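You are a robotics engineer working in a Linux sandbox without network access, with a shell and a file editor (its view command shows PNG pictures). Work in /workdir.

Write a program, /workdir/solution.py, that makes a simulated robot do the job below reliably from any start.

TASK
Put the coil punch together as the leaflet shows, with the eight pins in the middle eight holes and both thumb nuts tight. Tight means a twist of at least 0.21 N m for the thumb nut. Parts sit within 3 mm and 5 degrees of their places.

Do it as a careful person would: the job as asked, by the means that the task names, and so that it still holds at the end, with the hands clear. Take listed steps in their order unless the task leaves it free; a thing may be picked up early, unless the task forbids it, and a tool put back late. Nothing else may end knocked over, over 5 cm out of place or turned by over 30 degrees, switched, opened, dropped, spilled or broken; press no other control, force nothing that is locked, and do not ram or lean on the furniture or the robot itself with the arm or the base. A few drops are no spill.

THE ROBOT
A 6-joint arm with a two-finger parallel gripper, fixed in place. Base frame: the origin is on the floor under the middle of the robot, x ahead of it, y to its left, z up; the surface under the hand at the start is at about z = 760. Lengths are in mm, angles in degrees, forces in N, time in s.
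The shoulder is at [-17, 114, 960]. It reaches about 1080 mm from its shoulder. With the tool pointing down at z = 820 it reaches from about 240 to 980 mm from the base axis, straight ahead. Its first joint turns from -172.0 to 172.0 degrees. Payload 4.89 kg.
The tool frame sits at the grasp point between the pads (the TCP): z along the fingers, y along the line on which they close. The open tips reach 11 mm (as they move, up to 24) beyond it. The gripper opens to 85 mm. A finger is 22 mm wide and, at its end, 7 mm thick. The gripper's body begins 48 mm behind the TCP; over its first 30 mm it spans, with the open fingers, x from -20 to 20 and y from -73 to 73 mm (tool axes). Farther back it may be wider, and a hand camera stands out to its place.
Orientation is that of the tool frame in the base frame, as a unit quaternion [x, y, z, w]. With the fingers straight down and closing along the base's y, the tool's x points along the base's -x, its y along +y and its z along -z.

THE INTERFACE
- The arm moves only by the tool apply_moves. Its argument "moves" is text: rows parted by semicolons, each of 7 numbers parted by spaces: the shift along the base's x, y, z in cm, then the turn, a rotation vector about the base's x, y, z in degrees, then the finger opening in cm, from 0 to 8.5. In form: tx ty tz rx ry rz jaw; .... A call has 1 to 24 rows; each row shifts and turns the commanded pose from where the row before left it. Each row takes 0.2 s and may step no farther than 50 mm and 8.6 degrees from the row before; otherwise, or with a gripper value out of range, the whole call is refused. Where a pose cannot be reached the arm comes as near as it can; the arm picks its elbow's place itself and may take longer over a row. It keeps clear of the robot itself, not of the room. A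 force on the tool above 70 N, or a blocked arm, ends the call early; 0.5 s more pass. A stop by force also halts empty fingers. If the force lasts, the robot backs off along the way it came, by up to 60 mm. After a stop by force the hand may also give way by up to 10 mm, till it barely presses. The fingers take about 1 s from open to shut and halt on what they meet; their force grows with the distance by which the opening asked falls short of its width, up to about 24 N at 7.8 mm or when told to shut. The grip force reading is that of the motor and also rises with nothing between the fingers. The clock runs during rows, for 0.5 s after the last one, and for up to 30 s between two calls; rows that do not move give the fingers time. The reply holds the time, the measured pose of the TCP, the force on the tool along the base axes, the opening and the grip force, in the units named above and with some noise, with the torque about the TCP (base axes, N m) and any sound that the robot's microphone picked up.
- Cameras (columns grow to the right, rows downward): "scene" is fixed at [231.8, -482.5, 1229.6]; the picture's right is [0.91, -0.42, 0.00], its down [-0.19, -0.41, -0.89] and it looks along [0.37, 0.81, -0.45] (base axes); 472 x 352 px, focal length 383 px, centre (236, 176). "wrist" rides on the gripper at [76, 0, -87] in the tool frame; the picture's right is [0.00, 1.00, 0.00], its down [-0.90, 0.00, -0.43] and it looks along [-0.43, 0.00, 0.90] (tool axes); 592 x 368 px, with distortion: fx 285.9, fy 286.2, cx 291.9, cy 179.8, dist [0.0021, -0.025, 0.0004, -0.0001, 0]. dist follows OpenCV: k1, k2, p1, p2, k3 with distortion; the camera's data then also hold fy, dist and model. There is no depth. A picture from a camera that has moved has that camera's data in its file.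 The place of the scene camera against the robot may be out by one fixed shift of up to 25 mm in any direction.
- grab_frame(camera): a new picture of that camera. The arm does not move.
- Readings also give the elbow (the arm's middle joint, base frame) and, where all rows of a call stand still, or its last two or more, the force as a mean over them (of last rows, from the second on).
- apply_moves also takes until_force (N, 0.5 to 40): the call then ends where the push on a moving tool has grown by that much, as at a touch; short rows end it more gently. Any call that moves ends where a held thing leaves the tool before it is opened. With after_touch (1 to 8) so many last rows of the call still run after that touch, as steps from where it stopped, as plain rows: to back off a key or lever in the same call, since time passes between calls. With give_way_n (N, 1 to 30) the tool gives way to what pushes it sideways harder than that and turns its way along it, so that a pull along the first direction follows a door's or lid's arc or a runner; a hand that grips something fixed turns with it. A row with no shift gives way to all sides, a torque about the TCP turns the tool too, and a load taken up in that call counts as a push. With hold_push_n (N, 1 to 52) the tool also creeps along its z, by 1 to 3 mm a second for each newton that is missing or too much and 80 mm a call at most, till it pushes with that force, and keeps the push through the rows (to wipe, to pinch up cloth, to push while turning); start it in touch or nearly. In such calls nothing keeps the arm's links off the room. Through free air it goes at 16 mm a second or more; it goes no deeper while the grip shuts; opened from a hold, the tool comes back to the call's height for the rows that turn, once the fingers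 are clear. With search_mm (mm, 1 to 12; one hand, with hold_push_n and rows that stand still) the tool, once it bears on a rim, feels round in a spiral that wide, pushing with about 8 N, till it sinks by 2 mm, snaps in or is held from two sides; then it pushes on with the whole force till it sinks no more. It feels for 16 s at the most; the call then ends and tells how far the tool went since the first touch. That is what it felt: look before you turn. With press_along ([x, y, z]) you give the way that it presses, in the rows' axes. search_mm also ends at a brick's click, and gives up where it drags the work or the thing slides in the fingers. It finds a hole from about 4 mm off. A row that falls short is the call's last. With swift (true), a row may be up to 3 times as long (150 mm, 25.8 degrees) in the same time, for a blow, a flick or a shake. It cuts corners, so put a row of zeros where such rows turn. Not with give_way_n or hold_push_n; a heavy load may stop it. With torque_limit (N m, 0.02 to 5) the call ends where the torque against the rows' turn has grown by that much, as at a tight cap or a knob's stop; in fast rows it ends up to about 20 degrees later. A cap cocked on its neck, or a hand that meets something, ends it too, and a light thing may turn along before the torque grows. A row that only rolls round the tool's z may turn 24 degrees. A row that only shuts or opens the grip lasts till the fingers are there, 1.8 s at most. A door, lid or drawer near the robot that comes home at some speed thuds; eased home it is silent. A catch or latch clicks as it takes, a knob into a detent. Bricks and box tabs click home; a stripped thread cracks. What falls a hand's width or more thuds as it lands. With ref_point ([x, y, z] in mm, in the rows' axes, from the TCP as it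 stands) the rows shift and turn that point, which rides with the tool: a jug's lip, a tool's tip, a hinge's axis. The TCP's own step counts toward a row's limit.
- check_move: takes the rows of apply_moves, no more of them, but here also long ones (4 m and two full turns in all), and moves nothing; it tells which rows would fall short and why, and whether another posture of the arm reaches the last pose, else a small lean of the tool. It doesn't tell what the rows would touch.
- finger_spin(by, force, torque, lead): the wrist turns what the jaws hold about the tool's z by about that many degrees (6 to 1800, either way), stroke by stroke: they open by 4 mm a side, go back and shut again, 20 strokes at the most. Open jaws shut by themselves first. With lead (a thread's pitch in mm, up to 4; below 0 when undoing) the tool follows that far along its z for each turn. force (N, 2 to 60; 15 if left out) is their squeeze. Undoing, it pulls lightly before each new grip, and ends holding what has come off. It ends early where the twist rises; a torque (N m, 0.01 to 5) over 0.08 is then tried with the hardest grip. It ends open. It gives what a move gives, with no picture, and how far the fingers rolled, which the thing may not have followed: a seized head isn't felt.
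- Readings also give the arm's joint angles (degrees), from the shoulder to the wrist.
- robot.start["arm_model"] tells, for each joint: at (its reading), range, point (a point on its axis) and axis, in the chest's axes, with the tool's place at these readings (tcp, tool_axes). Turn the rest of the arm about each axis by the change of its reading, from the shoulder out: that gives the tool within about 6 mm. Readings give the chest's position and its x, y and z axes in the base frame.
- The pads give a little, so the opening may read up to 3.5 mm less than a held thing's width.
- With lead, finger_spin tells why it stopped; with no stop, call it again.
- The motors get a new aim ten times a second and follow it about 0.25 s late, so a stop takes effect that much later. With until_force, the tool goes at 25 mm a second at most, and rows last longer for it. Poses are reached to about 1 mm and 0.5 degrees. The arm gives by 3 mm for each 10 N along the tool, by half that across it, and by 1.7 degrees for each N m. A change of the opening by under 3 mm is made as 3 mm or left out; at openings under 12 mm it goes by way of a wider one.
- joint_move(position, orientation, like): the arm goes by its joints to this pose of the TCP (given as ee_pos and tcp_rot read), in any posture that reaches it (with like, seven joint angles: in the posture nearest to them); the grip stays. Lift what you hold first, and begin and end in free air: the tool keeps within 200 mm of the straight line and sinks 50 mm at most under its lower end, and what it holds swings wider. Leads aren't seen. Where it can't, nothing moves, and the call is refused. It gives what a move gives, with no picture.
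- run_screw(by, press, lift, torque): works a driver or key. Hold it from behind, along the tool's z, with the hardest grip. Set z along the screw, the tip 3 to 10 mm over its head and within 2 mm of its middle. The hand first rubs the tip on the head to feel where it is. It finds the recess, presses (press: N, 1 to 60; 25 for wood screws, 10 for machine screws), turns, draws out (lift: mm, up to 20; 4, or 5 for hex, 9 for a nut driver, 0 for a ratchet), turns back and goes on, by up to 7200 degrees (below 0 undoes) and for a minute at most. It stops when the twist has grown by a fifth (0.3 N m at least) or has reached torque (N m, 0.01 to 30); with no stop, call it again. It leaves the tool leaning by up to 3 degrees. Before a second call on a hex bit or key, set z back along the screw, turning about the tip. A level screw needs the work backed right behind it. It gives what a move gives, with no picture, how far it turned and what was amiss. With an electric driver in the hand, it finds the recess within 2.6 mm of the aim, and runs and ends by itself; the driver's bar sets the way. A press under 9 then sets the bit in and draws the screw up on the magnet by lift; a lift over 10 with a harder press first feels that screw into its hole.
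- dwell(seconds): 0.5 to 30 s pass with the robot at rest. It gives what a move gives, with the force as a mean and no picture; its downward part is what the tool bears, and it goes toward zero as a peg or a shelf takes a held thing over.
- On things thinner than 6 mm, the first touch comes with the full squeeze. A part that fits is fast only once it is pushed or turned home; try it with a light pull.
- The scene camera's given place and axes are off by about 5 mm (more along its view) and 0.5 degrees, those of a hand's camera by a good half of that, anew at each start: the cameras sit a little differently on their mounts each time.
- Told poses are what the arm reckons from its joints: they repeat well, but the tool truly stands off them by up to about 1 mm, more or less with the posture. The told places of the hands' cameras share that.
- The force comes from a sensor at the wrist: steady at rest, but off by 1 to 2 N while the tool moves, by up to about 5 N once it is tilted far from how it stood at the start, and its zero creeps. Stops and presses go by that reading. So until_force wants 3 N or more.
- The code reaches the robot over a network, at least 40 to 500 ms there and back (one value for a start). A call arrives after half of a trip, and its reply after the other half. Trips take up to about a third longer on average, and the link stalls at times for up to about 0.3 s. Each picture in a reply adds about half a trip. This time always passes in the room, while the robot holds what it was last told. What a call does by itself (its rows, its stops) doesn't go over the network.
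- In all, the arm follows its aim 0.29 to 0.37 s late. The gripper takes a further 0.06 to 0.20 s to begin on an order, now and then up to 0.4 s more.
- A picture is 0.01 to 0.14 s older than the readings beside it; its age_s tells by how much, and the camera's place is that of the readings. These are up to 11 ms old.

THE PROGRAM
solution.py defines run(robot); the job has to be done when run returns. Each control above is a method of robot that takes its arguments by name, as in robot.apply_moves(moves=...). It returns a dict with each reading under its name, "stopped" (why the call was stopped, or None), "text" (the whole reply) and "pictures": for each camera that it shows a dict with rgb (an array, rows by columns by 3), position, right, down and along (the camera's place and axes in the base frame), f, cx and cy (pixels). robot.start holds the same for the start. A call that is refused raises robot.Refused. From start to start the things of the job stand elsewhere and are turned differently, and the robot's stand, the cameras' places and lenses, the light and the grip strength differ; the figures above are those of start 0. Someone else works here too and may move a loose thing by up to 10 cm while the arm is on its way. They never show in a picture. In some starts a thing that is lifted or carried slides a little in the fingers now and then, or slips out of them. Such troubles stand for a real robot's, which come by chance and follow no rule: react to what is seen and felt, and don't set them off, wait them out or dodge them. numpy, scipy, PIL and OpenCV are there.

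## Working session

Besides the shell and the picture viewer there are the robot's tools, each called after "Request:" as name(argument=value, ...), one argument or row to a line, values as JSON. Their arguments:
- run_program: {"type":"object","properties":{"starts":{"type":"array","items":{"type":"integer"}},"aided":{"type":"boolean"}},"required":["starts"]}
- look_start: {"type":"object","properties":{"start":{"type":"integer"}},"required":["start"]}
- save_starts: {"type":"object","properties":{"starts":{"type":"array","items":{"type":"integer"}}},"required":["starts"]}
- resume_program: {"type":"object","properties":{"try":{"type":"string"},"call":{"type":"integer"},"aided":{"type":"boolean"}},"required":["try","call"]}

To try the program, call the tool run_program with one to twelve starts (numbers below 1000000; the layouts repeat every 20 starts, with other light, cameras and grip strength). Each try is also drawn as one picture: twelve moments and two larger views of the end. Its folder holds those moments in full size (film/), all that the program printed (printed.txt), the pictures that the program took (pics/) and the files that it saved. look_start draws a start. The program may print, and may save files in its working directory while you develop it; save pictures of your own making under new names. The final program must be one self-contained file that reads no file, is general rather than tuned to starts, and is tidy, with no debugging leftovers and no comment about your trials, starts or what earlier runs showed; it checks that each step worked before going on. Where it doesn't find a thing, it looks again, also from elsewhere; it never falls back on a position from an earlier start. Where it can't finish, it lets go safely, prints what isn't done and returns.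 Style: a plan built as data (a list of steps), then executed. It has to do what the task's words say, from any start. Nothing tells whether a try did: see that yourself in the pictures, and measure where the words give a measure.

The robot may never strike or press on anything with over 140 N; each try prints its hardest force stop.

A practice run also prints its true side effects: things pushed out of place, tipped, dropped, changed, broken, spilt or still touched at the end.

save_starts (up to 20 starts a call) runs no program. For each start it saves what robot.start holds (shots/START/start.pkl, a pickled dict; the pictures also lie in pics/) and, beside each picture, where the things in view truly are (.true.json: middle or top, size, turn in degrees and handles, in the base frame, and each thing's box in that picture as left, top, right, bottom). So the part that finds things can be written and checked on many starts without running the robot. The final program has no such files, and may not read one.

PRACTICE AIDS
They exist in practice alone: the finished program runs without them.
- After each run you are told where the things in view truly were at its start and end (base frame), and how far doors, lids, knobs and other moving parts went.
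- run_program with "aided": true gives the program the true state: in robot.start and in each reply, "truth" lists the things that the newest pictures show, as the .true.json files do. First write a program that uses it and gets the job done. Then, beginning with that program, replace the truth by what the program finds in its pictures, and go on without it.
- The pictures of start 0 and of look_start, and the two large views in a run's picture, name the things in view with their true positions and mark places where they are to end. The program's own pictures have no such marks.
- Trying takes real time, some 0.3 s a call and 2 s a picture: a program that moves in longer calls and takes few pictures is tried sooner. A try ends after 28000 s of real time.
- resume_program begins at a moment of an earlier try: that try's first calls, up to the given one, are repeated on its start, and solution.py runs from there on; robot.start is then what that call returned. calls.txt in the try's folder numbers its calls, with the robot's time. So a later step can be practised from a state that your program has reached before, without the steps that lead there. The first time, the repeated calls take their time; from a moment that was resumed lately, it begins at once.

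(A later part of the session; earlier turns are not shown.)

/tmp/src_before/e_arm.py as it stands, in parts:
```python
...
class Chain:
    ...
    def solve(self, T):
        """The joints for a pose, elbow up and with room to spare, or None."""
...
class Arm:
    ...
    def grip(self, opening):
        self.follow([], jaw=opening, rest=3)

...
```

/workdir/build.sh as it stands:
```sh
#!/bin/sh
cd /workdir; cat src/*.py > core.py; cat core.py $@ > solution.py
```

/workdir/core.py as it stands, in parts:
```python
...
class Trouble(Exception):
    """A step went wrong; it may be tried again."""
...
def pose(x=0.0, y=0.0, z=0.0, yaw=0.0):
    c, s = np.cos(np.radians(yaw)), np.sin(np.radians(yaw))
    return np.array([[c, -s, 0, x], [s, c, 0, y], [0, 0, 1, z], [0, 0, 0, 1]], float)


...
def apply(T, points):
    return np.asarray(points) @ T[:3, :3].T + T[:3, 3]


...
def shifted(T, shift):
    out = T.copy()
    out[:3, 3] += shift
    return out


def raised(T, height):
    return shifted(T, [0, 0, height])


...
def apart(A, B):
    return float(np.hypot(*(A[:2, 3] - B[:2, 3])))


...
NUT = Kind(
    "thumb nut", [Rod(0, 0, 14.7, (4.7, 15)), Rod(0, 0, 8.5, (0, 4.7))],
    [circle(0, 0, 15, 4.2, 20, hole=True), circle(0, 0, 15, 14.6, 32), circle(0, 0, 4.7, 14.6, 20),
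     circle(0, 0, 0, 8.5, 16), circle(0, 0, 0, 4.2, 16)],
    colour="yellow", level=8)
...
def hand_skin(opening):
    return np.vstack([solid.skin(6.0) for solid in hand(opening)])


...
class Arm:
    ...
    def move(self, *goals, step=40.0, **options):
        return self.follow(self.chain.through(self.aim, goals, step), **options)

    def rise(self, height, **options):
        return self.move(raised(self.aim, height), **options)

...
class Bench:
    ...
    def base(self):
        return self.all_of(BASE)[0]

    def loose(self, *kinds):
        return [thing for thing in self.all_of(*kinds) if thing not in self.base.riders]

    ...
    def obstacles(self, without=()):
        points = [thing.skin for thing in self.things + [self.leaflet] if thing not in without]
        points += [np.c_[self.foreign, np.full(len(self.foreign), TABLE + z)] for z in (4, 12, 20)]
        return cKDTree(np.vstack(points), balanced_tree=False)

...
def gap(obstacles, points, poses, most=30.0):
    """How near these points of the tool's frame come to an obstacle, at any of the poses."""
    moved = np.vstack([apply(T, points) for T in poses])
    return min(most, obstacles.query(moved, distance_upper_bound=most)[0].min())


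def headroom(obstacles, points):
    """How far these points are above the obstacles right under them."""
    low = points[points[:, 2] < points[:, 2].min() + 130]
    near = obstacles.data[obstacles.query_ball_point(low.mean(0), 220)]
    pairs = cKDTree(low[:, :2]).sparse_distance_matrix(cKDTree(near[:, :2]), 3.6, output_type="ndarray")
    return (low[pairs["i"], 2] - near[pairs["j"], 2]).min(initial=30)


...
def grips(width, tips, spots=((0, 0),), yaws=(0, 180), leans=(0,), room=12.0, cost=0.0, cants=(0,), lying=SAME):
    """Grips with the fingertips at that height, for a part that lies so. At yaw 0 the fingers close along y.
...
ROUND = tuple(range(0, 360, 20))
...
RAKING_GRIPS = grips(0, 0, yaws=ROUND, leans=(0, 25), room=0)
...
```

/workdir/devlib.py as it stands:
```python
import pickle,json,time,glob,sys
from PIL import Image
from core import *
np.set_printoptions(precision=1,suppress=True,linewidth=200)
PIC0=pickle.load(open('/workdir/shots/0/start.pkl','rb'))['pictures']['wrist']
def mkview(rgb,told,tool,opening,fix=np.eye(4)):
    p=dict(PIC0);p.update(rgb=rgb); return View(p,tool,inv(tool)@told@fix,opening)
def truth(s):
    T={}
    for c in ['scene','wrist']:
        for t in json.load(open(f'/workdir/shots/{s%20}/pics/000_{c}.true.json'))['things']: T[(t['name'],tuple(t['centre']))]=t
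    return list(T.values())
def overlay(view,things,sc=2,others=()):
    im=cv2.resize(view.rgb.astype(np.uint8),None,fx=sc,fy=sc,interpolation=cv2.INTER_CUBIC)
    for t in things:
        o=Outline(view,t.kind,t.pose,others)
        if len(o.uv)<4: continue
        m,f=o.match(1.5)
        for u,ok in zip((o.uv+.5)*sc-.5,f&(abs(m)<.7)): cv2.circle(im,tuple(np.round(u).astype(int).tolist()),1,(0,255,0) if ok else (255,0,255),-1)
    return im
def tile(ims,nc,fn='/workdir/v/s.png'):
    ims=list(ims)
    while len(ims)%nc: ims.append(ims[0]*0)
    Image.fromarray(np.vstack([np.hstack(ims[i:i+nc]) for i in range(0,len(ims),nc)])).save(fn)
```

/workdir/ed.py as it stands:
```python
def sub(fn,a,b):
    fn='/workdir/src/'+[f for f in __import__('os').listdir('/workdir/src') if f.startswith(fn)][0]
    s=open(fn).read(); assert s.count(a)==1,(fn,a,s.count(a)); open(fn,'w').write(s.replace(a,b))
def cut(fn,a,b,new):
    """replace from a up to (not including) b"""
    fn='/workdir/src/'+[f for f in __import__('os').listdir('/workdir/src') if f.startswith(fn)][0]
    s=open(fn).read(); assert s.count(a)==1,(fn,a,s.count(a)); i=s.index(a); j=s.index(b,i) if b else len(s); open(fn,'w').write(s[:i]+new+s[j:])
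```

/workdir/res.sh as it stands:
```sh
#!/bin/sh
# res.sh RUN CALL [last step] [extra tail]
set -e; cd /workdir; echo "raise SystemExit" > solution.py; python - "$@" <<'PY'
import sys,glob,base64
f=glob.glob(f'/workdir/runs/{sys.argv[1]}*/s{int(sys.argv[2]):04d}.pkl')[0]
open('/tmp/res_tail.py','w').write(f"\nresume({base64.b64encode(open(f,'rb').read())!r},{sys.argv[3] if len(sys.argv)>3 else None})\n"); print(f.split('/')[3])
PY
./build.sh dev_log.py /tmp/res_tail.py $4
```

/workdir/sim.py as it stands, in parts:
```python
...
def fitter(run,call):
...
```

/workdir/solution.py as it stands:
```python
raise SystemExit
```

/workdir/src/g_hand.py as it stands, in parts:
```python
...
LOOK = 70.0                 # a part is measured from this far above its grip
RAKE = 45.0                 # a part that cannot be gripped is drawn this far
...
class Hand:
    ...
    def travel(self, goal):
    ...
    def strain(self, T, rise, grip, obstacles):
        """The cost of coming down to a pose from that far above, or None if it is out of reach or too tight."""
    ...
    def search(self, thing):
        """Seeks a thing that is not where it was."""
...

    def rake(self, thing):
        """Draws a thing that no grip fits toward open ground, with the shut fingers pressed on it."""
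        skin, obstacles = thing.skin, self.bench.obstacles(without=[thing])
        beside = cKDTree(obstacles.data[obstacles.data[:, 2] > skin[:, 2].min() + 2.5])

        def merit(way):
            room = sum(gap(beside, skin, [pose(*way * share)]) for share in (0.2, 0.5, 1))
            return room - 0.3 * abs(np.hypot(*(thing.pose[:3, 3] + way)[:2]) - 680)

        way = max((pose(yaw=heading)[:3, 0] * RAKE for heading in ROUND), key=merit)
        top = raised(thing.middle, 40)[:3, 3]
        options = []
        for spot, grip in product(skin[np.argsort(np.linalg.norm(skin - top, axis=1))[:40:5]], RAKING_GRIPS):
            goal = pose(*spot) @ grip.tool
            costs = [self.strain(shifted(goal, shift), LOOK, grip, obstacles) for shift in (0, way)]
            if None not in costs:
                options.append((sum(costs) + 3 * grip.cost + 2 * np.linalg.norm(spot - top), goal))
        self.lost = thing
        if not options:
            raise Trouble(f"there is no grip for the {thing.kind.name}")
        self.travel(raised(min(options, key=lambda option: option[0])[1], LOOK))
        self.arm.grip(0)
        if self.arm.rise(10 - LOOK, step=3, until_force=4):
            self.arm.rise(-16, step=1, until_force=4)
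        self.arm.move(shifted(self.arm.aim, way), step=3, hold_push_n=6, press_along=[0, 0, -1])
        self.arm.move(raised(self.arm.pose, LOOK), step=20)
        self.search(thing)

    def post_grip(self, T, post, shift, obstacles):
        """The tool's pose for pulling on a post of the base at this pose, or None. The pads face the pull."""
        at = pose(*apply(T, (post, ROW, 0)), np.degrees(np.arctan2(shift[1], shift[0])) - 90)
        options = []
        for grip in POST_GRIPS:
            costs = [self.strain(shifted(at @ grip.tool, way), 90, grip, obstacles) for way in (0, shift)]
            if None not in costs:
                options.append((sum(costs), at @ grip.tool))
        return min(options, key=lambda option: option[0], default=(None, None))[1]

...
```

```bash
cd /workdir; cat src/a_head.py src/f_bench.py
```

```text
"""Assembles the coil punch in the order of its leaflet.

Lengths are in mm and angles in degrees. A pose is a 4 x 4 matrix; the frame of a part lies in the
middle of its underside. Parts are found by their colours in pictures of the hand camera and then
measured by fitting their edges, on the table, in the fingers and in their places.
"""
from contextlib import suppress
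from copy import copy
from dataclasses import dataclass, field
from functools import cached_property, lru_cache
from itertools import product

import cv2
import numpy as np
from numpy.linalg import inv
from scipy import ndimage
from scipy.spatial import cKDTree
from scipy.spatial.transform import Rotation

TABLE = 760.0


class Trouble(Exception):
    """A step went wrong; it may be tried again."""


# ---------------------------------------------------------------- poses

def pose(x=0.0, y=0.0, z=0.0, yaw=0.0):
    c, s = np.cos(np.radians(yaw)), np.sin(np.radians(yaw))
    return np.array([[c, -s, 0, x], [s, c, 0, y], [0, 0, 1, z], [0, 0, 0, 1]], float)


def motion(six):
    """The pose for a shift and a rotation vector."""
    T = np.eye(4)
    T[:3, :3] = cv2.Rodrigues(np.radians(np.asarray(six[3:], float)))[0]
    T[:3, 3] = six[:3]
    return T


def turn(x=0.0, y=0.0, z=0.0):
    return motion([0, 0, 0, x, y, z])


def rotvec(R):
    return Rotation.from_matrix(R[:3, :3]).as_rotvec(degrees=True)


def six_of(T):
    return np.r_[T[:3, 3], rotvec(T)]


def apply(T, points):
    return np.asarray(points) @ T[:3, :3].T + T[:3, 3]


def nudged(T, step, pivot):
    """The pose after a small motion about a pivot that is given in its own frame."""
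    return T @ pivot @ motion(step) @ inv(pivot)


def shifted(T, shift):
    out = T.copy()
    out[:3, 3] += shift
    return out


def raised(T, height):
    return shifted(T, [0, 0, height])


def yaw_of(T):
    return np.degrees(np.arctan2(-T[0, 1], T[1, 1]))


def tilt_of(T):
    return np.degrees(np.arccos(np.clip(T[2, 2], -1, 1)))


def wrap(angle):
    return (angle + 180) % 360 - 180


def apart(A, B):
    return float(np.hypot(*(A[:2, 3] - B[:2, 3])))


def angle_between(A, B):
    return float(np.linalg.norm(rotvec(inv(A) @ B)))


def span(reach, step):
    n = int(np.ceil(reach / step - 1e-9))
    return np.arange(-n, n + 1) * step


def grid(*axes):
    return np.stack(np.meshgrid(*axes, indexing="ij"), -1).reshape(-1, len(axes))


SAME, DOWN = np.eye(4), turn(y=180)



# ---------------------------------------------------------------- the bench

STOCK = {BASE: 1, TRAY: 1, BLOCK: 1, CARRIER: 1, STRIPPER: 1, BAR: 1, STOP: 1, NUT: 2, SPRING: 2}


class Bench:
    """What is known of the table: the leaflet, the things of the job, bare cloth and foreign things."""

    def __init__(self, leaflet):
        self.leaflet, self.things = leaflet, []
        self.bare, self.foreign = np.zeros((0, 2)), np.zeros((0, 2))

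    def all_of(self, *kinds):
        return [thing for thing in self.things if thing.kind in kinds]

    @property
    def base(self):
        return self.all_of(BASE)[0]

    def loose(self, *kinds):
        return [thing for thing in self.all_of(*kinds) if thing not in self.base.riders]

    def others(self, thing):
        """The things that may hide a part of this one."""
        return [other for other in self.things * (thing.kind is not STUD)
                if other is not thing and apart(other.pose, thing.pose) < other.kind.radius + thing.kind.radius + 80]

    def add(self, thing):
        self.things.append(thing)
        if thing.kind is BLOCK:
            thing.riders = [Thing(PIN, thing.pose @ pose(x, y, 4)) for x, y in NESTS]
            self.things += thing.riders

    def empty_nests(self):
        block = self.all_of(BLOCK)[0]
        nests = [block.pose @ pose(x, y, 4) for x, y in NESTS]
        return [nest for nest in nests if all(apart(nest, pin.pose) > 10 for pin in block.riders)]

    def detach(self, thing):
        for other in self.things:
            other.riders = [rider for rider in other.riders if rider is not thing]

    def take_stock(self, chart):
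        """Adds the things that are still missing, and tells whether all are there now."""
        for kind, count in STOCK.items():
            missing = count - len(self.all_of(kind))
            for thing in chart.find(kind, self.things, missing) if missing else ():
                self.add(thing)
        return all(len(self.all_of(kind)) == count for kind, count in STOCK.items())

    def note_floor(self, chart):
        bare, foreign, seen = chart.floor(self.things)
        if len(seen):
            fresh = cKDTree(seen)
            self.bare, self.foreign = (np.vstack([old[fresh.query(old)[0] > 3], new])
                                       for old, new in ((self.bare, bare), (self.foreign, foreign)))

    def obstacles(self, without=()):
        points = [thing.skin for thing in self.things + [self.leaflet] if thing not in without]
        points += [np.c_[self.foreign, np.full(len(self.foreign), TABLE + z)] for z in (4, 12, 20)]
        return cKDTree(np.vstack(points), balanced_tree=False)

    def room(self, things):
        """A function that tells how far points are from these things, from foreign ones and from the cloth's edge."""
        low, high, cell = self.bare.min(0) - 60, self.bare.max(0) + 60, 4.0
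        shape = tuple(((high - low) / cell).astype(int) + 1)

        def cells(points):
            return tuple(np.moveaxis(np.clip(np.rint((points[..., :2] - low) / cell), 0, np.array(shape) - 1), -1, 0)
                         .astype(int))

        free = np.zeros(shape, bool)
        free[cells(self.bare)] = True
        free = ndimage.binary_closing(free, iterations=5)
        for points in [self.foreign, self.leaflet.skin] + [thing.skin for thing in things]:
            free[cells(points)] = False
        distance = cell * ndimage.distance_transform_edt(free)
        return lambda points: distance[cells(points)]


def gap(obstacles, points, poses, most=30.0):
    """How near these points of the tool's frame come to an obstacle, at any of the poses."""
    moved = np.vstack([apply(T, points) for T in poses])
    return min(most, obstacles.query(moved, distance_upper_bound=most)[0].min())


def headroom(obstacles, points):
    """How far these points are above the obstacles right under them."""
    low = points[points[:, 2] < points[:, 2].min() + 130]
    near = obstacles.data[obstacles.query_ball_point(low.mean(0), 220)]
    pairs = cKDTree(low[:, :2]).sparse_distance_matrix(cKDTree(near[:, :2]), 3.6, output_type="ndarray")
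    return (low[pairs["i"], 2] - near[pairs["j"], 2]).min(initial=30)


# ---------------------------------------------------------------- room for the tray

FRONT = pose(y=-133)        # where the tray stands, in the base's frame, before it is slid in
CORRIDOR = Kind("way of the tray", [Box(both(74), (-190, -70), (0, 1)), Box(both(26), (-220, -190), (0, 1))])
SLEDGE = Kind("underside of the base", [Box(both(125), both(65), (0, 1))])
DRAG_RADIUS = 105.0         # how far from its middle the friction under the base acts


def dragged(T, post, shift):
    """The poses through which the base goes while one of its posts is pulled along."""
    poses, count = [T], int(np.ceil(np.linalg.norm(shift) / 15))
    step = np.asarray(shift) / count
    for _ in range(count):
        T = poses[-1]
        x, y, _ = lever = T[:3, :3] @ (post, ROW, 0)
        swing = np.degrees((x * step[1] - y * step[0]) / (DRAG_RADIUS ** 2 + lever @ lever))
        poses.append(pose(*T[:3, 3] + lever + step, yaw_of(T) + swing) @ pose(-post, -ROW))
    return poses


def drag_plans(start, room):
    """Series of pulls on the base that leave room before its slot, as (cost, pulls, poses passed)."""
    rim = SLEDGE.footprint[(abs(SLEDGE.footprint[:, :2]) > (117, 57)).any(1)]
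    least = np.minimum(room(apply(start, rim)) - 4, 20)
    plans = [(0.0, [], [start])]
    for wanted in (12, 28, 28):
        yield sorted((plan for plan in plans if room(apply(plan[2][-1], CORRIDOR.footprint)).min() >= wanted),
                     key=lambda plan: plan[0])
        longer = []
        for cost, pulls, passed in plans:
            for post, heading in grid(POSTS, np.arange(0, 360, 30)):
                for length in (30, 60, 100, 150):
                    shift = pose(yaw=heading)[:3, 0] * length
                    poses = dragged(passed[-1], post, shift)
                    if any((room(apply(T, rim)) < least).any() for T in poses):
                        break
                    longer.append((cost + length, pulls + [(post, shift)], passed + poses))
        plans = longer


# ---------------------------------------------------------------- grips

@dataclass(eq=False)
class Grip:
    tool: np.ndarray        # the tool's pose in the part's frame
    width: float
    opening: float          # before taking and after letting go
    cost: float


def grips(width, tips, spots=((0, 0),), yaws=(0, 180), leans=(0,), room=12.0, cost=0.0, cants=(0,), lying=SAME):
    """Grips with the fingertips at that height, for a part that lies so. At yaw 0 the fingers close along y.

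    A lean turns the hand about that line; a cant tilts the line itself.
    """
    found = []
    for (x, y), yaw, lean, cant in product(spots, yaws, leans, cants):
        height = tips + 5 + 11 * np.sin(np.radians(abs(lean))) + (width + room) / 2 * np.sin(np.radians(abs(cant)))
        tool = pose(x, y, height, yaw) @ DOWN @ turn(x=cant) @ turn(y=lean) @ pose(z=5 - fingertip(width))
        found.append(Grip(inv(lying) @ tool, width, width + room, cost + abs(lean) / 5 + abs(cant)))
    return found


def edge_grips(kind, thickness, height):
    """Grips by the faces of a slab that stands on either long edge; its middle is at that height of the part."""
    return [grip for T in (kind.tipped(roll=90), kind.tipped(roll=-90))
            for grip in grips(thickness, 15, [apply(T, (x, 0, height))[:2] for x, _ in MIDDLE], cants=(0, *CANTS),
                              lying=T)]


def turns(yaws, reversible=None):
    flips = [SAME] + ([nudged(SAME, (0, 0, 0, 180, 0, 0), reversible.middle)] if reversible else [])
    return [flip @ pose(yaw=yaw) for flip in flips for yaw in yaws]


ROUND = tuple(range(0, 360, 20))
LEANS = (0, -15, 15, -30, 30, -45, 45, -60, 60)
CANTS = (-10, 10, -20, 20)
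HANDLE, MIDDLE, ASIDE = [(0, -72.5)], [(0, 0), (-20, 0), (20, 0)], [(0, 0), (0, -9), (0, 9)]
ALONG = MIDDLE + [(x, 0) for x in (-45, 45, -70, 70)]

# For each part: the turns that leave it the same, and the grips to fit it with.
TURNS = {TRAY: [SAME], STOP: turns((0, 180), STOP), STRIPPER: [SAME], CARRIER: [SAME], BAR: turns((0, 180)),
         SPRING: turns(ROUND, SPRING), NUT: turns(ROUND), PIN: turns(ROUND)}
GRIPS = {TRAY: grips(13, 9, HANDLE, (-90,), room=16) + grips(13, 9, HANDLE, (90,), room=16, cost=15),
         STOP: grips(20, 5, yaws=(90, -90)),
         STRIPPER: grips(34, -1) + grips(34, 1.2, cost=10), CARRIER: grips(34, 1.2),
         BAR: grips(28, 8, [(25, 0)], (180,)) + grips(28, 8, [(-25, 0)], (0,)) + grips(28, 8, cost=10),
         SPRING: grips(18, 13, yaws=ROUND[::2]), NUT: grips(30, 3, yaws=ROUND[::2]),
         PIN: grips(11, 42.5, [(3, 0)], (180,)) + grips(11, 42.5, [(3, 0)], (0,), cost=5)}

# How a small part lies on its side, and the leaning grips with which it can be stood up from there.
LYING = {PIN: PIN.tipped(86.5), SPRING: SPRING.tipped(90), STOP: STOP.tipped(90), NUT: NUT.tipped(90)}
RIGHTING = {PIN: grips(11, 0.5, [(17.5, 0)], (180,), (-15, -20), room=9, lying=LYING[PIN]),
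            SPRING: grips(17, 1, [(2, 0)], (180,), (-30,), lying=LYING[SPRING]),
            STOP: grips(56, 1, [(4, 0)], (180,), (-30,), lying=LYING[STOP]),
            NUT: grips(30, 3, [(5, 0)], (180,), (-30,), lying=LYING[NUT])}

# The grips that merely move a part.
MOVING_GRIPS = {
    TRAY: grips(13, 9, HANDLE, (90, -90), LEANS, room=16)
    + grips(3, 7, [(73, 0), (-73, 0), (73, 35), (-73, 35), (73, -35), (-73, -35)], (90, -90), LEANS, 18, 8)
    + grips(3, 7, [(0, 55), (50, 55), (-50, 55), (45, -55), (-45, -55)], (0, 180), LEANS, 18, 8),
    STOP: grips(20, 5, yaws=(90, -90), leans=LEANS) + grips(56, 5, leans=LEANS, cost=6) + RIGHTING[STOP]
    + grips(56, 5, [(-6, 0), (6, 0)], cost=9) + grips(56, 5, [(-6, 0), (6, 0)], cost=9, lying=LYING[STOP])
    + grips(20, 8, [(0, 0), (0, -18), (0, 18)], (90, -90), LEANS[:5], cost=6, lying=LYING[STOP]),
    STRIPPER: grips(34, 1.2, MIDDLE, leans=LEANS) + grips(34, -7, MIDDLE, leans=LEANS, cants=CANTS)
    + grips(34, 1.2, ALONG[3:], leans=LEANS[:5], cost=15),
    CARRIER: grips(34, 1.2, MIDDLE, leans=LEANS) + grips(34, -3, MIDDLE, leans=LEANS, cants=CANTS)
    + grips(34, 1.2, ALONG[3:], leans=LEANS[:5], cost=15) + edge_grips(CARRIER, 12, 6),
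    BAR: grips(28, 8, MIDDLE, leans=LEANS) + grips(28, 2, MIDDLE, leans=LEANS, cants=CANTS)
    + grips(28, 8, ALONG[3:], leans=LEANS[:5], cost=15) + edge_grips(BAR, 10, 16),
    SPRING: grips(18, 7, yaws=(0,), leans=LEANS) + grips(18, 7, [(-7, 0), (7, 0)], (0,), cost=9) + RIGHTING[SPRING]
    + grips(17, 2, leans=LEANS[:5], room=9, lying=LYING[SPRING])
    + grips(25, 2, ASIDE, (90, -90), room=9, cost=5, lying=LYING[SPRING]),
    NUT: grips(30, 3, yaws=(0,), leans=LEANS) + RIGHTING[NUT] + grips(30, 5, leans=LEANS[:5], lying=LYING[NUT])
    + grips(30, 1, [(-2, 0)], (180,), (-30,), lying=NUT.tipped(180)) + grips(30, 2, yaws=(0,), lying=NUT.tipped(180)),
    PIN: RIGHTING[PIN] + grips(11, 0.5, [(17.5, 0), (25, 0)], room=8, cost=4, lying=LYING[PIN])
    + grips(6, 0.5, [(0, 0), (-15, 0), (-25, 0)], room=8, cost=8, lying=LYING[PIN])
    + grips(51, 0.3, ASIDE, (90, -90), room=10, cost=15, lying=LYING[PIN])
    + grips(11, -5, [(19, 0)], leans=LEANS[3:], room=9, lying=LYING[PIN])
    + grips(6, -6, [(0, 0), (-16, 0)], leans=LEANS[3:], room=9, cost=4, lying=LYING[PIN])}
POST_GRIPS = grips(8, 57, room=24)
RAKING_GRIPS = grips(0, 0, yaws=ROUND, leans=(0, 25), room=0)


def squared_up(kind, T):
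    """A fitted pose, made exact where the thing rests flat on the table or the deck. Round things have x downward."""
    if kind.is_round:
        T = T @ pose(yaw=np.degrees(np.arctan2(-T[2, 1], -T[2, 0])))
    restings = [SAME, LYING.get(kind, SAME), NUT.tipped(180) if kind is NUT else SAME]
    ground, resting = min(((T @ same @ inv(resting), resting) for resting in restings for same in TURNS[kind]),
                          key=lambda pair: round(tilt_of(pair[0])))
    if tilt_of(ground) > (2.5 if kind.radius > 50 else 9):
        return T
    x, y, z = ground[:3, 3]
    level = min(np.add(TABLE, (*kind.rests, DECK)), key=lambda level: abs(level - z))
    return pose(x, y, level if abs(level - z) < 3.5 else z, yaw_of(ground)) @ resting
```

```bash
cd /workdir; cat src/e_arm.py; cat sim.py; cat > t_x.py <<'E'
from sim import *
f,i=fitter('049_start72',623); b=f.bench
th=min(b.loose(NUT),key=lambda t:apart(t.pose,b.base.pose)); print((inv(b.base.pose)@th.pose).round(2)); print(b.base.pose.round(2))
ob=b.obstacles(without=[th]); skin=th.skin
top=raised(th.middle,40)[:3,3]
def why(T,rise,grip):
    skin,cant=hand_skin(round(grip.opening)),abs(T[2,1])
    low=f.chain.solve(T)
    if low is None or abs(low[5])>157: return 'reach'
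    high=f.chain.solve(raised(T,rise))
    if high is None: return 'high'
    room=gap(ob,skin,[raised(T,h) for h in (0,rise/2,rise)])
    return (round(room,1),round(headroom(ob,apply(T,skin)),1))
for spot in skin[np.argsort(np.linalg.norm(skin-top,axis=1))[:100:25]]:
    print(apply(inv(b.base.pose),spot).round())
    for l in (0,25,45):
        print(l,[why(pose(*spot)@g.tool,LOOK,g) for g in grips(0,0,yaws=ROUND,leans=(l,),room=0)])
E
OMP_NUM_THREADS=1 python t_x.py
```

```text
# ---------------------------------------------------------------- the arm

class Chain:
    """The arm's kinematics, to tell in advance which poses it reaches."""

    def __init__(self, start):
        model, used = start["arm_model"], [0, 1, 3, 4, 5, 6]
        chest = np.eye(4)
        chest[:3, :3], chest[:3, 3] = np.array(start["chest axes"]).T, start["chest position"]
        self.home = np.array(model["at"])[used]
        self.limits = np.array(model["range"])[used] + [8, -8]
        self.limits[2, 0] += 12
        self.points = apply(chest, np.array(model["point"])[used])
        self.axes = np.array(model["axis"])[used] @ chest[:3, :3].T
        tool = np.eye(4)
        tool[:3, :3], tool[:3, 3] = np.array(model["tool_axes"]).T, model["tcp"]
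        self.tool = chest @ tool

    def forward(self, joints):
        """The tool's pose, and the points and axes of the joints."""
        T, points, axes = np.eye(4), [], []
        for point, axis, angle in zip(self.points, self.axes, joints - self.home):
            points.append(apply(T, point))
            axes.append(T[:3, :3] @ axis)
            step = turn(*axis * angle)
            step[:3, 3] = point - step[:3, :3] @ point
            T = T @ step
        return T @ self.tool, np.array(points), np.array(axes)

    def azimuth(self, T):
        return np.degrees(np.arctan2(*(T[:2, 3] - self.points[0, :2])[::-1]))

    def solve(self, T):
        """The joints for a pose, elbow up and with room to spare, or None."""
        joints = self.home.copy()
        swing = self.azimuth(T) - self.azimuth(self.tool)
        joints[0] += swing
        joints[5] += swing - wrap(yaw_of(T) - yaw_of(self.tool))
        for _ in range(25):
            now, points, axes = self.forward(joints)
            miss = np.r_[T[:3, 3] - now[:3, 3], 300 * np.radians(rotvec(T[:3, :3] @ now[:3, :3].T))]
            if np.linalg.norm(miss) < 0.5:
                joints[5] = wrap(joints[5])
                within = (joints > self.limits[:, 0]) & (joints < self.limits[:, 1])
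                return joints if within.all() else None
            J = np.r_[np.cross(axes, now[:3, 3] - points).T, 300 * axes.T]
            step = np.degrees(np.linalg.solve(J.T @ J + 100 * np.eye(6), J.T @ miss))
            joints += step / max(1, abs(step).max() / 25)
            joints[2] = max(joints[2], 5)
        return None

    def between(self, A, B, step, swing):
        """Poses from A to B. The tool turns the way round that its last joint allows."""
        yaw = wrap(yaw_of(B) - yaw_of(A))
        if abs(yaw) > 10:
            rolls = [wrap(self.home[5] + self.azimuth(T) - self.azimuth(self.tool) - yaw_of(T) + yaw_of(self.tool))
                     if joints is None else joints[5] for T in (A, B) for joints in [self.solve(T)]]
            wanted = self.azimuth(B) - self.azimuth(A) - (rolls[1] - rolls[0])
            yaw += 360 * np.round((wanted - yaw) / 360)
        lean = rotvec(pose(yaw=-yaw) @ B @ inv(A))
        shift = B[:3, 3] - A[:3, 3]
        n = int(max(1, np.ceil(np.linalg.norm(shift) / step), np.ceil(np.hypot(yaw, np.linalg.norm(lean)) / swing)))
        poses = [pose(yaw=s * yaw) @ turn(*s * lean) @ A for s in np.arange(1, n + 1) / n]
        for i, T in enumerate(poses):
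            T[:3, 3] = A[:3, 3] + shift * (i + 1) / n
        return poses

    def through(self, start, goals, step=40.0):
        poses = [start]
        for goal in goals:
            poses += self.between(poses[-1], goal, step, 8.0)
        return poses[1:]

    def reaches(self, *poses):
        return all(self.solve(T) is not None for T in poses)

    def drawn_in(self, T, distance):
        """The pose, that much nearer to the robot."""
        outward = np.r_[T[:2, 3] - self.points[0, :2], 0]
        return shifted(T, -distance * outward / np.linalg.norm(outward))

    def within_reach(self, T):
        """The nearest pose toward the robot that the arm reaches."""
        nearer = (self.drawn_in(T, distance) for distance in range(0, 300, 15))
        return next((near for near in nearer if self.reaches(near)), T)


class Arm:
    """Moves the tool to poses, and takes pictures."""

    def __init__(self, robot):
        self.robot, self.chain = robot, Chain(robot.start)
        self.read(robot.start)
        self.aim, self.jaw = self.pose, min(self.opening, 85.0)
        self.mount = inv(self.pose) @ told_pose(robot.start["pictures"]["wrist"])

    def read(self, reply):
        self.reply = reply
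        self.pose = np.eye(4)
        self.pose[:3, :3] = Rotation.from_quat(reply["tcp_rot"]).as_matrix()
        self.pose[:3, 3] = reply["ee_pos"]
        self.force, self.torque = np.array(reply["wrist_force"]), np.array(reply["wrist_torque"])
        self.opening = reply["width"]

    def rows(self, poses):
        steps = [np.r_[(B[:3, 3] - A[:3, 3]) / 10, rotvec(B @ inv(A)), self.jaw / 10]
                 for A, B in zip([self.aim] + poses, poses)]
        return "; ".join(" ".join(f"{value:.4f}" for value in step) for step in steps)

    def can_follow(self, poses):
        some = poses[::-1][::len(poses) // 24 + 1][::-1]
        return not self.robot.check_move(moves=self.rows(some)).get("would fall short")

    def follow(self, poses, jaw=None, rest=0, **options):
        """Runs through the poses, a row each. Tells whether it got to the end."""
        self.jaw = self.jaw if jaw is None else float(np.clip(jaw, 0, 85))
        poses = poses + [poses[-1] if poses else self.aim] * rest
        for first in range(0, len(poses), 24):
            some = poses[first:first + 24]
            self.read(self.robot.apply_moves(moves=self.rows(some), **options))
            self.aim = some[-1]
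            miss = six_of(inv(self.aim) @ self.pose)
            if self.reply["stopped"] or np.linalg.norm(miss[:3]) > 12 or np.linalg.norm(miss[3:]) > 3:
                self.aim = self.pose
                return False
        return True

    def move(self, *goals, step=40.0, **options):
        return self.follow(self.chain.through(self.aim, goals, step), **options)

    def rise(self, height, **options):
        return self.move(raised(self.aim, height), **options)

    def grip(self, opening):
        self.follow([], jaw=opening, rest=3)

    def spin(self, **options):
        """Turns what the fingers hold, stroke by stroke. Gives the reason if it ends early."""
        self.read(self.robot.finger_spin(**options))
        self.aim, self.jaw = self.pose, self.opening
        return self.reply["stopped"]

    def settle(self, goal, point=(0, 0, 0), across=0.6, height=1.0, heading=1.0):
        """Brings a point of the tool's frame to where the goal has it, within these tolerances.

        The arm ignores tiny corrections, and lands a little differently after each larger one. So it
        steps aside and comes back, aiming off by its mean error, till it happens to land well.
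        """
        self.move(goal)
        errors = []
        for _ in range(10):
            if (abs(rotvec(goal @ inv(self.pose))) < (0.45, 0.45, heading)).all():
                break
            errors.append(rotvec(self.pose @ inv(self.aim)))
            aim = turn(*-np.mean(errors, axis=0)) @ goal
            aim[:3, 3] = self.aim[:3, 3]
            self.follow([aim @ pose(yaw=1.2), aim], rest=1)
        errors = []
        for attempt in range(24):
            miss = apply(goal, point) - apply(self.pose, point)
            if np.hypot(*miss[:2]) < across * (1 + attempt / 20) and abs(miss[2]) < height * (1 + attempt / 20):
                break
            errors.append(self.aim[:3, 3] + miss)
            aim = self.aim.copy()
            aim[:3, 3] = np.mean(errors, axis=0)
            self.follow([shifted(aim, [1.5, 1.5, 1.5]), aim], rest=1)

    def view(self):
        picture = self.robot.grab_frame(camera="wrist")["pictures"]["wrist"]
        return View(picture, self.pose, self.mount, self.opening)
from devlib import *
KINDS={k.name:k for k in list(globals().values()) if isinstance(k,Kind)}
def fitter(run,call):
    d=glob.glob(f'/workdir/runs/{run}*')[0]; n=int(d.split('start')[1])
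    class R: start=pickle.load(open(f'/workdir/shots/{n%20}/start.pkl','rb'))
    h=Fitter(R); i,d=pickle.load(open(f'{d}/s{call:04d}.pkl','rb'))
    h.bench=b=Bench(leaflet_thing(d['leaf'])); b.things=[Thing(KINDS[k],T) for k,T,_ in d['things']]
    for t,(_,_,r) in zip(b.things,d['things']): t.riders=[b.things[i] for i in r]
    b.bare,b.foreign=d['bare'].astype(float),d['foreign'].astype(float); h.arm.mount,h.arm.aim,h.arm.jaw=d['mount'],d['aim'],d['jaw']
    return h,i
[[ -0.   -1.    0.  -24.9]
 [ -0.9   0.    0.5  -4.2]
 [ -0.5  -0.   -0.9  59.2]
 [  0.    0.    0.    1. ]]
[[ -0.1   1.    0.  760.5]
 [ -1.   -0.1  -0.  114.4]
 [ -0.   -0.    1.  759.6]
 [  0.    0.    0.    1. ]]
[-27.   3.  63.]
0 [(np.float64(0.3), np.float64(-44.1)), (np.float64(0.2), np.float64(-44.1)), (np.float64(0.3), np.float64(-44.1)), (np.float64(0.2), np.float64(-44.1)), (np.float64(0.1), np.float64(-44.1)), (np.float64(0.1), np.float64(-44.1)), (np.float64(0.4), np.float64(-44.1)), (np.float64(0.3), np.float64(-44.1)), 'reach', 'reach', 'reach', (np.float64(0.3), np.float64(-44.1)), (np.float64(0.2), np.float64(-44.1)), (np.float64(0.1), np.float64(-44.1)), (np.float64(0.1), np.float64(-44.1)), (np.float64(0.4), np.float64(-44.1)), (np.float64(0.3), np.float64(-44.1)), (np.float64(0.4), np.float64(-44.1))]
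25 [(np.float64(0.3), np.float64(-43.6)), (np.float64(0.3), np.float64(-43.6)), (np.float64(0.3), np.float64(-43.6)), (np.float64(0.3), np.float64(-43.6)), (np.float64(0.5), np.float64(-43.6)), (np.float64(0.3), np.float64(-43.6)), (np.float64(0.5), np.float64(-39.0)), (np.float64(0.8), np.float64(-39.0)), 'reach', 'reach', 'reach', (np.float64(1.1), np.float64(-39.0)), (np.float64(0.3), np.float64(-41.3)), (np.float64(0.5), np.float64(-43.6)), (np.float64(0.3), np.float64(-43.6)), (np.float64(0.7), np.float64(-43.6)), (np.float64(0.5), np.float64(-43.6)), (np.float64(0.4), np.float64(-43.6))]
45 ['reach', 'reach', 'reach', (np.float64(0.6), np.float64(-42.6)), (np.float64(0.4), np.float64(-42.6)), (np.float64(0.2), np.float64(-42.6)), (np.float64(0.4), np.float64(-38.7)), (np.float64(1.0), np.float64(-34.8)), 'reach', 'reach', 'reach', (np.float64(0.8), np.float64(-38.7)), (np.float64(0.2), np.float64(-42.6)), (np.float64(0.4), np.float64(-42.6)), (np.float64(0.4), np.float64(-42.6)), (np.float64(0.1), np.float64(-42.6)), (np.float64(0.3), np.float64(-42.6)), 'reach']
[-33.   1.  57.]
0 [(np.float64(0.8), np.float64(-50.3)), (np.float64(0.8), np.float64(-50.3)), (np.float64(0.5), np.float64(-50.3)), (np.float64(0.9), np.float64(-50.3)), (np.float64(1.0), np.float64(-50.3)), (np.float64(0.7), np.float64(-50.3)), (np.float64(0.7), np.float64(-50.3)), (np.float64(0.8), np.float64(-50.3)), 'reach', 'reach', 'reach', (np.float64(0.5), np.float64(-50.3)), (np.float64(0.9), np.float64(-50.3)), (np.float64(1.0), np.float64(-50.3)), (np.float64(0.7), np.float64(-50.3)), (np.float64(0.7), np.float64(-50.3)), (np.float64(0.8), np.float64(-50.3)), (np.float64(0.8), np.float64(-50.3))]
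25 [(np.float64(0.2), np.float64(-49.9)), (np.float64(0.4), np.float64(-49.9)), (np.float64(0.3), np.float64(-49.9)), (np.float64(0.3), np.float64(-49.9)), (np.float64(0.2), np.float64(-49.9)), (np.float64(0.3), np.float64(-45.2)), (np.float64(0.4), np.float64(-45.2)), (np.float64(0.7), np.float64(-42.9)), 'reach', 'reach', 'reach', (np.float64(0.6), np.float64(-45.2)), (np.float64(0.7), np.float64(-45.2)), (np.float64(0.6), np.float64(-49.9)), (np.float64(0.2), np.float64(-49.9)), (np.float64(0.2), np.float64(-49.9)), (np.float64(0.3), np.float64(-49.9)), (np.float64(0.2), np.float64(-49.9))]
45 ['reach', 'reach', 'reach', (np.float64(0.5), np.float64(-48.9)), (np.float64(0.3), np.float64(-48.9)), (np.float64(0.4), np.float64(-45.0)), (np.float64(0.8), np.float64(-41.1)), (np.float64(0.7), np.float64(-41.1)), 'reach', 'reach', 'reach', (np.float64(0.5), np.float64(-41.1)), (np.float64(0.2), np.float64(-45.0)), (np.float64(0.3), np.float64(-45.0)), (np.float64(0.2), np.float64(-48.9)), (np.float64(0.3), np.float64(-48.9)), (np.float64(0.1), np.float64(-48.9)), 'reach']
[-20.  -8.  52.]
0 [(np.float64(1.8), np.float64(-11.0)), (np.float64(1.3), np.float64(-49.0)), (np.float64(0.6), np.float64(-49.0)), (np.float64(0.4), np.float64(-49.0)), (np.float64(0.8), np.float64(-28.2)), (np.float64(0.4), np.float64(-49.0)), (np.float64(0.1), np.float64(-49.0)), (np.float64(0.3), np.float64(-49.0)), 'reach', 'reach', 'reach', (np.float64(0.6), np.float64(-49.0)), (np.float64(0.4), np.float64(-49.0)), (np.float64(0.8), np.float64(-28.2)), (np.float64(0.4), np.float64(-49.0)), (np.float64(0.1), np.float64(-49.0)), (np.float64(0.3), np.float64(-49.0)), (np.float64(0.6), np.float64(-28.2))]
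25 [(np.float64(0.2), np.float64(-38.2)), (np.float64(0.2), np.float64(-43.6)), (np.float64(0.1), np.float64(-49.1)), (np.float64(0.4), np.float64(-49.1)), (np.float64(0.6), np.float64(-28.3)), (np.float64(0.6), np.float64(-39.8)), (np.float64(1.6), np.float64(-39.8)), (np.float64(2.8), np.float64(-39.8)), 'reach', 'reach', 'reach', (np.float64(1.8), np.float64(-39.8)), (np.float64(0.2), np.float64(-39.8)), (np.float64(0.6), np.float64(-25.4)), (np.float64(0.3), np.float64(-49.1)), (np.float64(0.5), np.float64(-49.1)), (np.float64(0.5), np.float64(-49.1)), (np.float64(0.5), np.float64(-43.6))]
45 ['reach', 'reach', 'high', (np.float64(0.5), np.float64(-49.3)), (np.float64(0.4), np.float64(-36.5)), (np.float64(0.5), np.float64(-28.7)), (np.float64(1.1), np.float64(-16.8)), (np.float64(3.5), np.float64(-12.9)), 'reach', 'reach', 'reach', (np.float64(2.1), np.float64(-12.9)), (np.float64(0.5), np.float64(-33.7)), (np.float64(0.7), np.float64(-31.6)), (np.float64(0.3), np.float64(-49.3)), (np.float64(0.2), np.float64(-49.3)), (np.float64(0.2), np.float64(-45.0)), 'high']
[-35. -12.  50.]
0 [(np.float64(1.7), np.float64(-13.0)), (np.float64(1.0), np.float64(-24.0)), (np.float64(1.1), np.float64(-30.2)), (np.float64(1.1), np.float64(-30.2)), (np.float64(1.0), np.float64(-24.0)), (np.float64(1.1), np.float64(-24.0)), (np.float64(1.1), np.float64(-30.2)), (np.float64(1.1), np.float64(-30.2)), 'reach', 'reach', 'reach', (np.float64(1.1), np.float64(-30.2)), (np.float64(1.1), np.float64(-30.2)), (np.float64(1.0), np.float64(-24.0)), (np.float64(1.1), np.float64(-24.0)), (np.float64(1.1), np.float64(-30.2)), (np.float64(1.1), np.float64(-30.2)), (np.float64(1.3), np.float64(-13.0))]
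25 [(np.float64(0.5), np.float64(-31.9)), (np.float64(0.4), np.float64(-40.2)), (np.float64(0.6), np.float64(-40.2)), (np.float64(0.6), np.float64(-34.7)), (np.float64(0.5), np.float64(-27.4)), (np.float64(0.9), np.float64(-20.4)), (np.float64(0.9), np.float64(-21.0)), (np.float64(1.4), np.float64(-4.1)), (np.float64(1.9), np.float64(-4.1)), 'reach', 'reach', (np.float64(1.3), np.float64(-5.9)), (np.float64(1.4), np.float64(-16.4)), (np.float64(0.8), np.float64(-27.4)), (np.float64(0.4), np.float64(-27.4)), (np.float64(0.6), np.float64(-40.2)), (np.float64(0.5), np.float64(-40.2)), (np.float64(0.5), np.float64(-34.7))]
45 ['reach', 'reach', 'high', (np.float64(0.5), np.float64(-42.8)), (np.float64(0.3), np.float64(-33.6)), (np.float64(0.4), np.float64(-38.8)), (np.float64(1.1), np.float64(-4.7)), (np.float64(1.4), np.float64(-4.3)), 'reach', 'reach', 'reach', (np.float64(6.2), np.float64(5.2)), (np.float64(0.3), np.float64(-20.8)), (np.float64(0.4), np.float64(-33.6)), (np.float64(0.2), np.float64(-34.3)), (np.float64(0.3), np.float64(-42.8)), (np.float64(0.4), np.float64(-42.8)), 'high']
```

```bash
cd /workdir; cat ed.py; python - <<'E'
from ed import *
cut('g','    def rake(self, thing):','    def post_grip(','''    def raking_pose(self, thing, way, obstacles):
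        """The tool's pose with the shut fingers on a thing, as near its top as there is room, or None."""
        top = raised(thing.middle, 40)[:3, 3]
        for spot in thing.skin[np.argsort(np.linalg.norm(thing.skin - top, axis=1))[:120:5]]:
            options = []
            for grip in RAKING_GRIPS:
                goal = pose(*spot) @ grip.tool
                costs = [self.strain(shifted(goal, shift), LOOK, grip, obstacles) for shift in (0, way)]
                if None not in costs:
                    options.append((sum(costs) + 3 * grip.cost, goal))
            if options:
                return min(options, key=lambda option: option[0])[1]
        return None

    def rake(self, thing):
        """Draws a thing that no grip fits toward open ground, with the shut fingers pressed on it."""
        skin, obstacles = thing.skin, self.bench.obstacles(without=[thing])
        beside = cKDTree(obstacles.data[obstacles.data[:, 2] > skin[:, 2].min() + 2.5])

        def merit(way):
            room = sum(gap(beside, skin, [pose(*way * share)]) for share in (0.2, 0.5, 1))
            return room - 0.3 * abs(np.hypot(*(thing.pose[:3, 3] + way)[:2]) - 680)

        way = max((pose(yaw=heading)[:3, 0] * RAKE for heading in ROUND), key=merit)
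        goal = self.raking_pose(thing, way, obstacles)
        self.lost = thing
        if goal is None or any(thing in other.riders for other in self.bench.things):
            raise Trouble(f"there is no grip for the {thing.kind.name}")
        self.travel(raised(goal, LOOK))
        self.arm.grip(0)
        if self.arm.rise(10 - LOOK, step=3, until_force=4):
            self.arm.rise(-16, step=1, until_force=4)
        self.arm.move(shifted(self.arm.aim, way), step=3, hold_push_n=6, press_along=[0, 0, -1])
        self.arm.move(raised(self.arm.pose, LOOK), step=20)
        self.search(thing)

''')
sub('f','leans=(0, 25), room=0)','leans=(0, 25, 45), room=0)')
E
./build.sh; sed -n '/def raking_pose/,/def post_grip/p' src/g_hand.py | tail -8; cat > t_x.py <<'E'
from sim import *
import time
f,i=fitter('049_start72',623); b=f.bench
th=min(b.loose(NUT),key=lambda t:apart(t.pose,b.base.pose))
ob=b.obstacles(without=[th]); skin=th.skin
beside = cKDTree(ob.data[ob.data[:, 2] > skin[:, 2].min() + 2.5])
def merit(way):
    room = sum(gap(beside, skin, [pose(*way * share)]) for share in (0.2, 0.5, 1))
    return room - 0.3 * abs(np.hypot(*(th.pose[:3, 3] + way)[:2]) - 680)
for h in ROUND:
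    way=pose(yaw=h)[:3,0]*45; print((inv(b.base.pose)[:3,:3]@way).round(), round(merit(way)))
way = max((pose(yaw=heading)[:3, 0] * RAKE for heading in ROUND), key=merit)
t=time.time(); g=f.raking_pose(th,way,ob); print(time.time()-t, len(skin)); print(None if g is None else (inv(b.base.pose)@g).round(2))
E
OMP_NUM_THREADS=1 python t_x.py
```

```text
def sub(fn,a,b):
    fn='/workdir/src/'+[f for f in __import__('os').listdir('/workdir/src') if f.startswith(fn)][0]
    s=open(fn).read(); assert s.count(a)==1,(fn,a,s.count(a)); open(fn,'w').write(s.replace(a,b))
def cut(fn,a,b,new):
    """replace from a up to (not including) b"""
    fn='/workdir/src/'+[f for f in __import__('os').listdir('/workdir/src') if f.startswith(fn)][0]
    s=open(fn).read(); assert s.count(a)==1,(fn,a,s.count(a)); i=s.index(a); j=s.index(b,i) if b else len(s); open(fn,'w').write(s[:i]+new+s[j:])
        self.arm.grip(0)
        if self.arm.rise(10 - LOOK, step=3, until_force=4):
            self.arm.rise(-16, step=1, until_force=4)
        self.arm.move(shifted(self.arm.aim, way), step=3, hold_push_n=6, press_along=[0, 0, -1])
        self.arm.move(raised(self.arm.pose, LOOK), step=20)
        self.search(thing)

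    def post_grip(self, T, post, shift, obstacles):
[-4. 45.  0.] -38
[-19.  41.   0.] -39
[-32.  32.  -0.] -36
[-41.  19.  -0.] -34
[-45.   4.  -0.] -28
[-43. -12.  -0.] -25
[-37. -26.  -0.] -19
[-26. -37.  -0.] -15
[-12. -44.  -0.] -4
[  4. -45.  -0.] 22
[ 19. -41.  -0.] 33
[ 32. -32.   0.] 20
[ 41. -19.   0.] -1
[45. -4.  0.] -19
[43. 12.  0.] -24
[37. 26.  0.] -29
[26. 37.  0.] -35
[12. 44.  0.] -38
35.94418120384216 116
[[  0.4   0.8   0.4 -20.3]
 [  0.6  -0.6   0.6 -20.3]
 [  0.7   0.   -0.7  77.7]
 [  0.    0.    0.    1. ]]
```

```bash
cd /workdir; cat dev_log.py; cat dev_chaos.py; cat dev_x.py; ./res.sh 049_start72 623 None; tail -c 300 solution.py | head -c 100; echo
```

```text
import pickle,time,traceback,sys,base64
np.set_printoptions(precision=2,suppress=True,linewidth=200)
LOG=open('log.txt','w'); VIEWS=[]; NCALL=[0]; FITTER=[None]; TRUTH=[None]
KINDS={k.name:k for k in list(globals().values()) if isinstance(k,Kind)}
def log(*a): print(f'[{NCALL[0]}]',*a,file=LOG,flush=True)
def _wrap(owner,name,after=None,before=None):
    g=globals(); f=getattr(owner,name) if owner else g[name]
    def w(*a,**k):
        if before: before(*a,**k)
        r=f(*a,**k)
        if after: after(r,*a,**k)
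        return r
    if owner: setattr(owner,name,w)
    else: g[name]=w
def _state(h):
    b=h.bench
    if not b: return None
    ix=lambda t:[i for i,o in enumerate(b.things) if o is t][0]
    return dict(things=[(t.kind.name,t.pose,[ix(r) for r in t.riders]) for t in b.things],leaf=b.leaflet.pose,bare=b.bare.astype(np.int16),foreign=b.foreign.astype(np.int16),
        mount=h.arm.mount,aim=h.arm.aim,jaw=h.arm.jaw,held=h.held and (ix(h.held),h.hold,(h.grip.tool,h.grip.width,h.grip.opening,h.grip.cost)),call=NCALL[0])
def _restore(h,d):
    h.bench=b=Bench(leaflet_thing(d['leaf'])); b.things=[Thing(KINDS[k],T) for k,T,_ in d['things']]
    for t,(_,_,r) in zip(b.things,d['things']): t.riders=[b.things[i] for i in r]
    b.bare,b.foreign=d['bare'].astype(float),d['foreign'].astype(float); h.arm.mount,h.arm.aim,h.arm.jaw=d['mount'],d['aim'],d['jaw']; NCALL[0]=d['call']
    if d['held']: h.held,h.hold,h.grip=b.things[d['held'][0]],d['held'][1],Grip(*d['held'][2])
def _v(v,*a):
    v.n=len(VIEWS); VIEWS.append(0); log('view',v.n)
    h=FITTER[0]
    pickle.dump(dict(v=(v.rgb.astype(np.uint8),v.pose,v.tool,v.opening),load=v.load and (v.load.kind.name,v.load.pose),things=[(t.kind.name,t.pose) for t in h.bench.things] if h.bench else [],leaf=h.bench and h.bench.leaflet.pose,truth=TRUTH[0]),open(f'v{v.n:03d}.pkl','wb'))
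_wrap(Hand,'view',_v)
def _init(r,s,*a):
    FITTER[0]=s
    if STATE: _restore(s,STATE)
_wrap(Hand,'__init__',_init)
def _f(r,s,poses,jaw=None,rest=0,**o):
    if o or not r or not poses: log('  move',len(poses),o,'OK' if r else 'STOP '+str(s.reply['stopped']).replace('the force on the tool changed by as much as was asked','F').replace('stopped in ','').split(';')[0][:70],'z %.1f'%(s.pose[2,3]-TABLE),'F',s.force.round(1),'M',s.torque,'w',s.opening)
_wrap(Arm,'follow',_f)
_wrap(Arm,'settle',lambda r,s,goal,point=(0,0,0),*a,**k:log('  settle',(apply(goal,point)-apply(s.pose,point)).ravel(),rotvec(goal@inv(s.pose))))
def _r(r,views,kind,T,spread,others=(),pivot=SAME,prior=None):
    if sys._getframe(3).f_code.co_name not in('find','<listcomp>','calibrate','hunt','fit_freely'):
        log('  fit',sys._getframe(2).f_code.co_name,kind.name,[getattr(v,'n',0) for v in views],'d',six_of(inv(T@pivot)@r.pose@pivot),'at',r.pose[:3,3].round(1),round(yaw_of(r.pose),2),'sup %.2f/%d'%(r.support,r.count))
_wrap(None,'refine',_r)
_wrap(None,'calibrate',lambda r,*a:log('calib',r[0][:3,3],six_of(inv(a[2])@r[0]),r[1][:3,3],round(yaw_of(r[1]),2)))
_wrap(None,'find_leaflet',lambda r,*a:log('leaflet',r[0][:2,3],round(yaw_of(r[0])),round(r[1],2)))
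def _h(r,views,kind,known,middle,half,height,hints=()):
    log('HUNT',kind.name,[v.n for v in views],'|'.join('%s t%.0f y%.0f %.2f/%d'%(((f.pose@kind.middle)[:3,3]).round(),tilt_of(f.pose),yaw_of(f.pose),f.support,f.count) for f in r[:3]))
    pickle.dump(([v.n for v in views],kind.name,[(t.kind.name,t.pose) for t in known if t.kind.name!='leaflet'],middle,half,height),open(f'h{views[0].n:03d}.pkl','wb'))
_wrap(None,'hunt',_h)
_wrap(Hand,'take',before=lambda s,t,g:log('take',t.kind.name,'w',g.width,'tilt %.0f tool tilt %.0f'%(tilt_of(t.pose),180-tilt_of(t.pose@g.tool))))
_wrap(Hand,'set_down',before=lambda s,p:log('set_down',p[:3,3].round(),'tilt %.0f tool tilt %.0f'%(tilt_of(p),180-tilt_of(p@inv(s.hold)))))
_wrap(Trouble,'__init__',before=lambda s,m,*a:log('TROUBLE',m))
class _Robot:
    def __init__(s,r): 
        s.r=r; s.start=dict(r.start); s.Refused=r.Refused
        if STATE: s.start['pictures']={'wrist':dict(right=[1,0,0],down=[0,1,0],along=[0,0,1],position=[0,0,0])}
    def __getattr__(s,n):
        def f(**k):
            NCALL[0]+=1; r=getattr(s.r,n)(**k); t=r.get('text','')
            if n=='grab_frame': TRUTH[0]=r.get('truth')
            if n=='check_move' and 'every row is in reach' not in t: log('check',t[:200])
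            if n=='finger_spin': log('spin',k,{a:b for a,b in r.items() if a not in('text','pictures','tcp_rot','elbow','joint angles','chest position','chest axes','time_s','finger_force')})
            for w in ('thud','click','crack'):
                if w in t: log('SOUND',w)
            return r
        return f
for _i,_s in enumerate(PLAN):
    def _mk(a,i):
        def w(f,s):
            log('== ',i,s.name,'t=%.0f cpu=%.0f'%(f.arm.reply['time_s'],time.process_time()))
            pickle.dump((i,_state(f)),open(f's{NCALL[0]:04d}.pkl','wb'))
            try: return a(f,s)
            except Trouble: raise
            except Exception: log('Error',traceback.format_exc()); raise
        return w
    _s.action=_mk(_s.action,_i)
_rec=Fitter.recover
def _recover(f,s):
    try: return _rec(f,s)
    except Trouble: raise
    except Exception: log('Error',traceback.format_exc()); raise
Fitter.recover=_recover
_run=run; STATE=None
def resume(blob,last=None):
    global STATE
    i,STATE=pickle.loads(base64.b64decode(blob)); PLAN[:]=PLAN[i:last]
def run(robot):
    try: _run(_Robot(robot))
    except Exception: log(traceback.format_exc()); print('CRASH',traceback.format_exc()[-300:])
    if FITTER[0]: pickle.dump((len(PLAN),_state(FITTER[0])),open(f's{NCALL[0]:04d}.pkl','wb'))
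    log('END')

# forced slips: CHAOS maps kind name -> how many times
_rng=np.random.default_rng(); _left={}
def _chaos_follow(arm,poses,jaw=None,rest=0,**o):
    h=FITTER[0]; who=sys._getframe(1).f_code.co_name
    if h.held and not o and who=='travel' and len(poses)>4 and _left.get(h.held.kind.name,0)>0 and h.grip in GRIPS.get(h.held.kind,[])+MOVING_GRIPS[TRAY]:
        _left[h.held.kind.name]-=1
        n=int(_rng.integers(0,min(len(poses),20)+1)); some=(poses+[poses[-1]]*4)[:n+3]
        rows=arm.rows(some).split('; '); w=arm.opening
        rows=[r if i<n else ' '.join(r.split()[:6]+['%.2f'%(min(85,w+10)/10)]) for i,r in enumerate(rows)]
        arm.read(arm.robot.apply_moves(moves='; '.join(rows))); arm.aim=arm.pose
        _follow0(arm,[],jaw=0,rest=3); log('DROP',h.held.kind.name,n,len(poses),arm.pose[:3,3]); return False
    return _follow0(arm,poses,jaw,rest,**o)
_follow0=Arm.follow; Arm.follow=_chaos_follow
_left.update({'thumb nut':5})
049_start72
AAAAAAAAAAAA8D+UdJRijANhaW2UaAZoCUsAhZRoC4eUUpQoSwFLBEsEhpRomIlDgK0NKSYRgpW/muMJWjH+7z+I1McdqEqhPKMd
```

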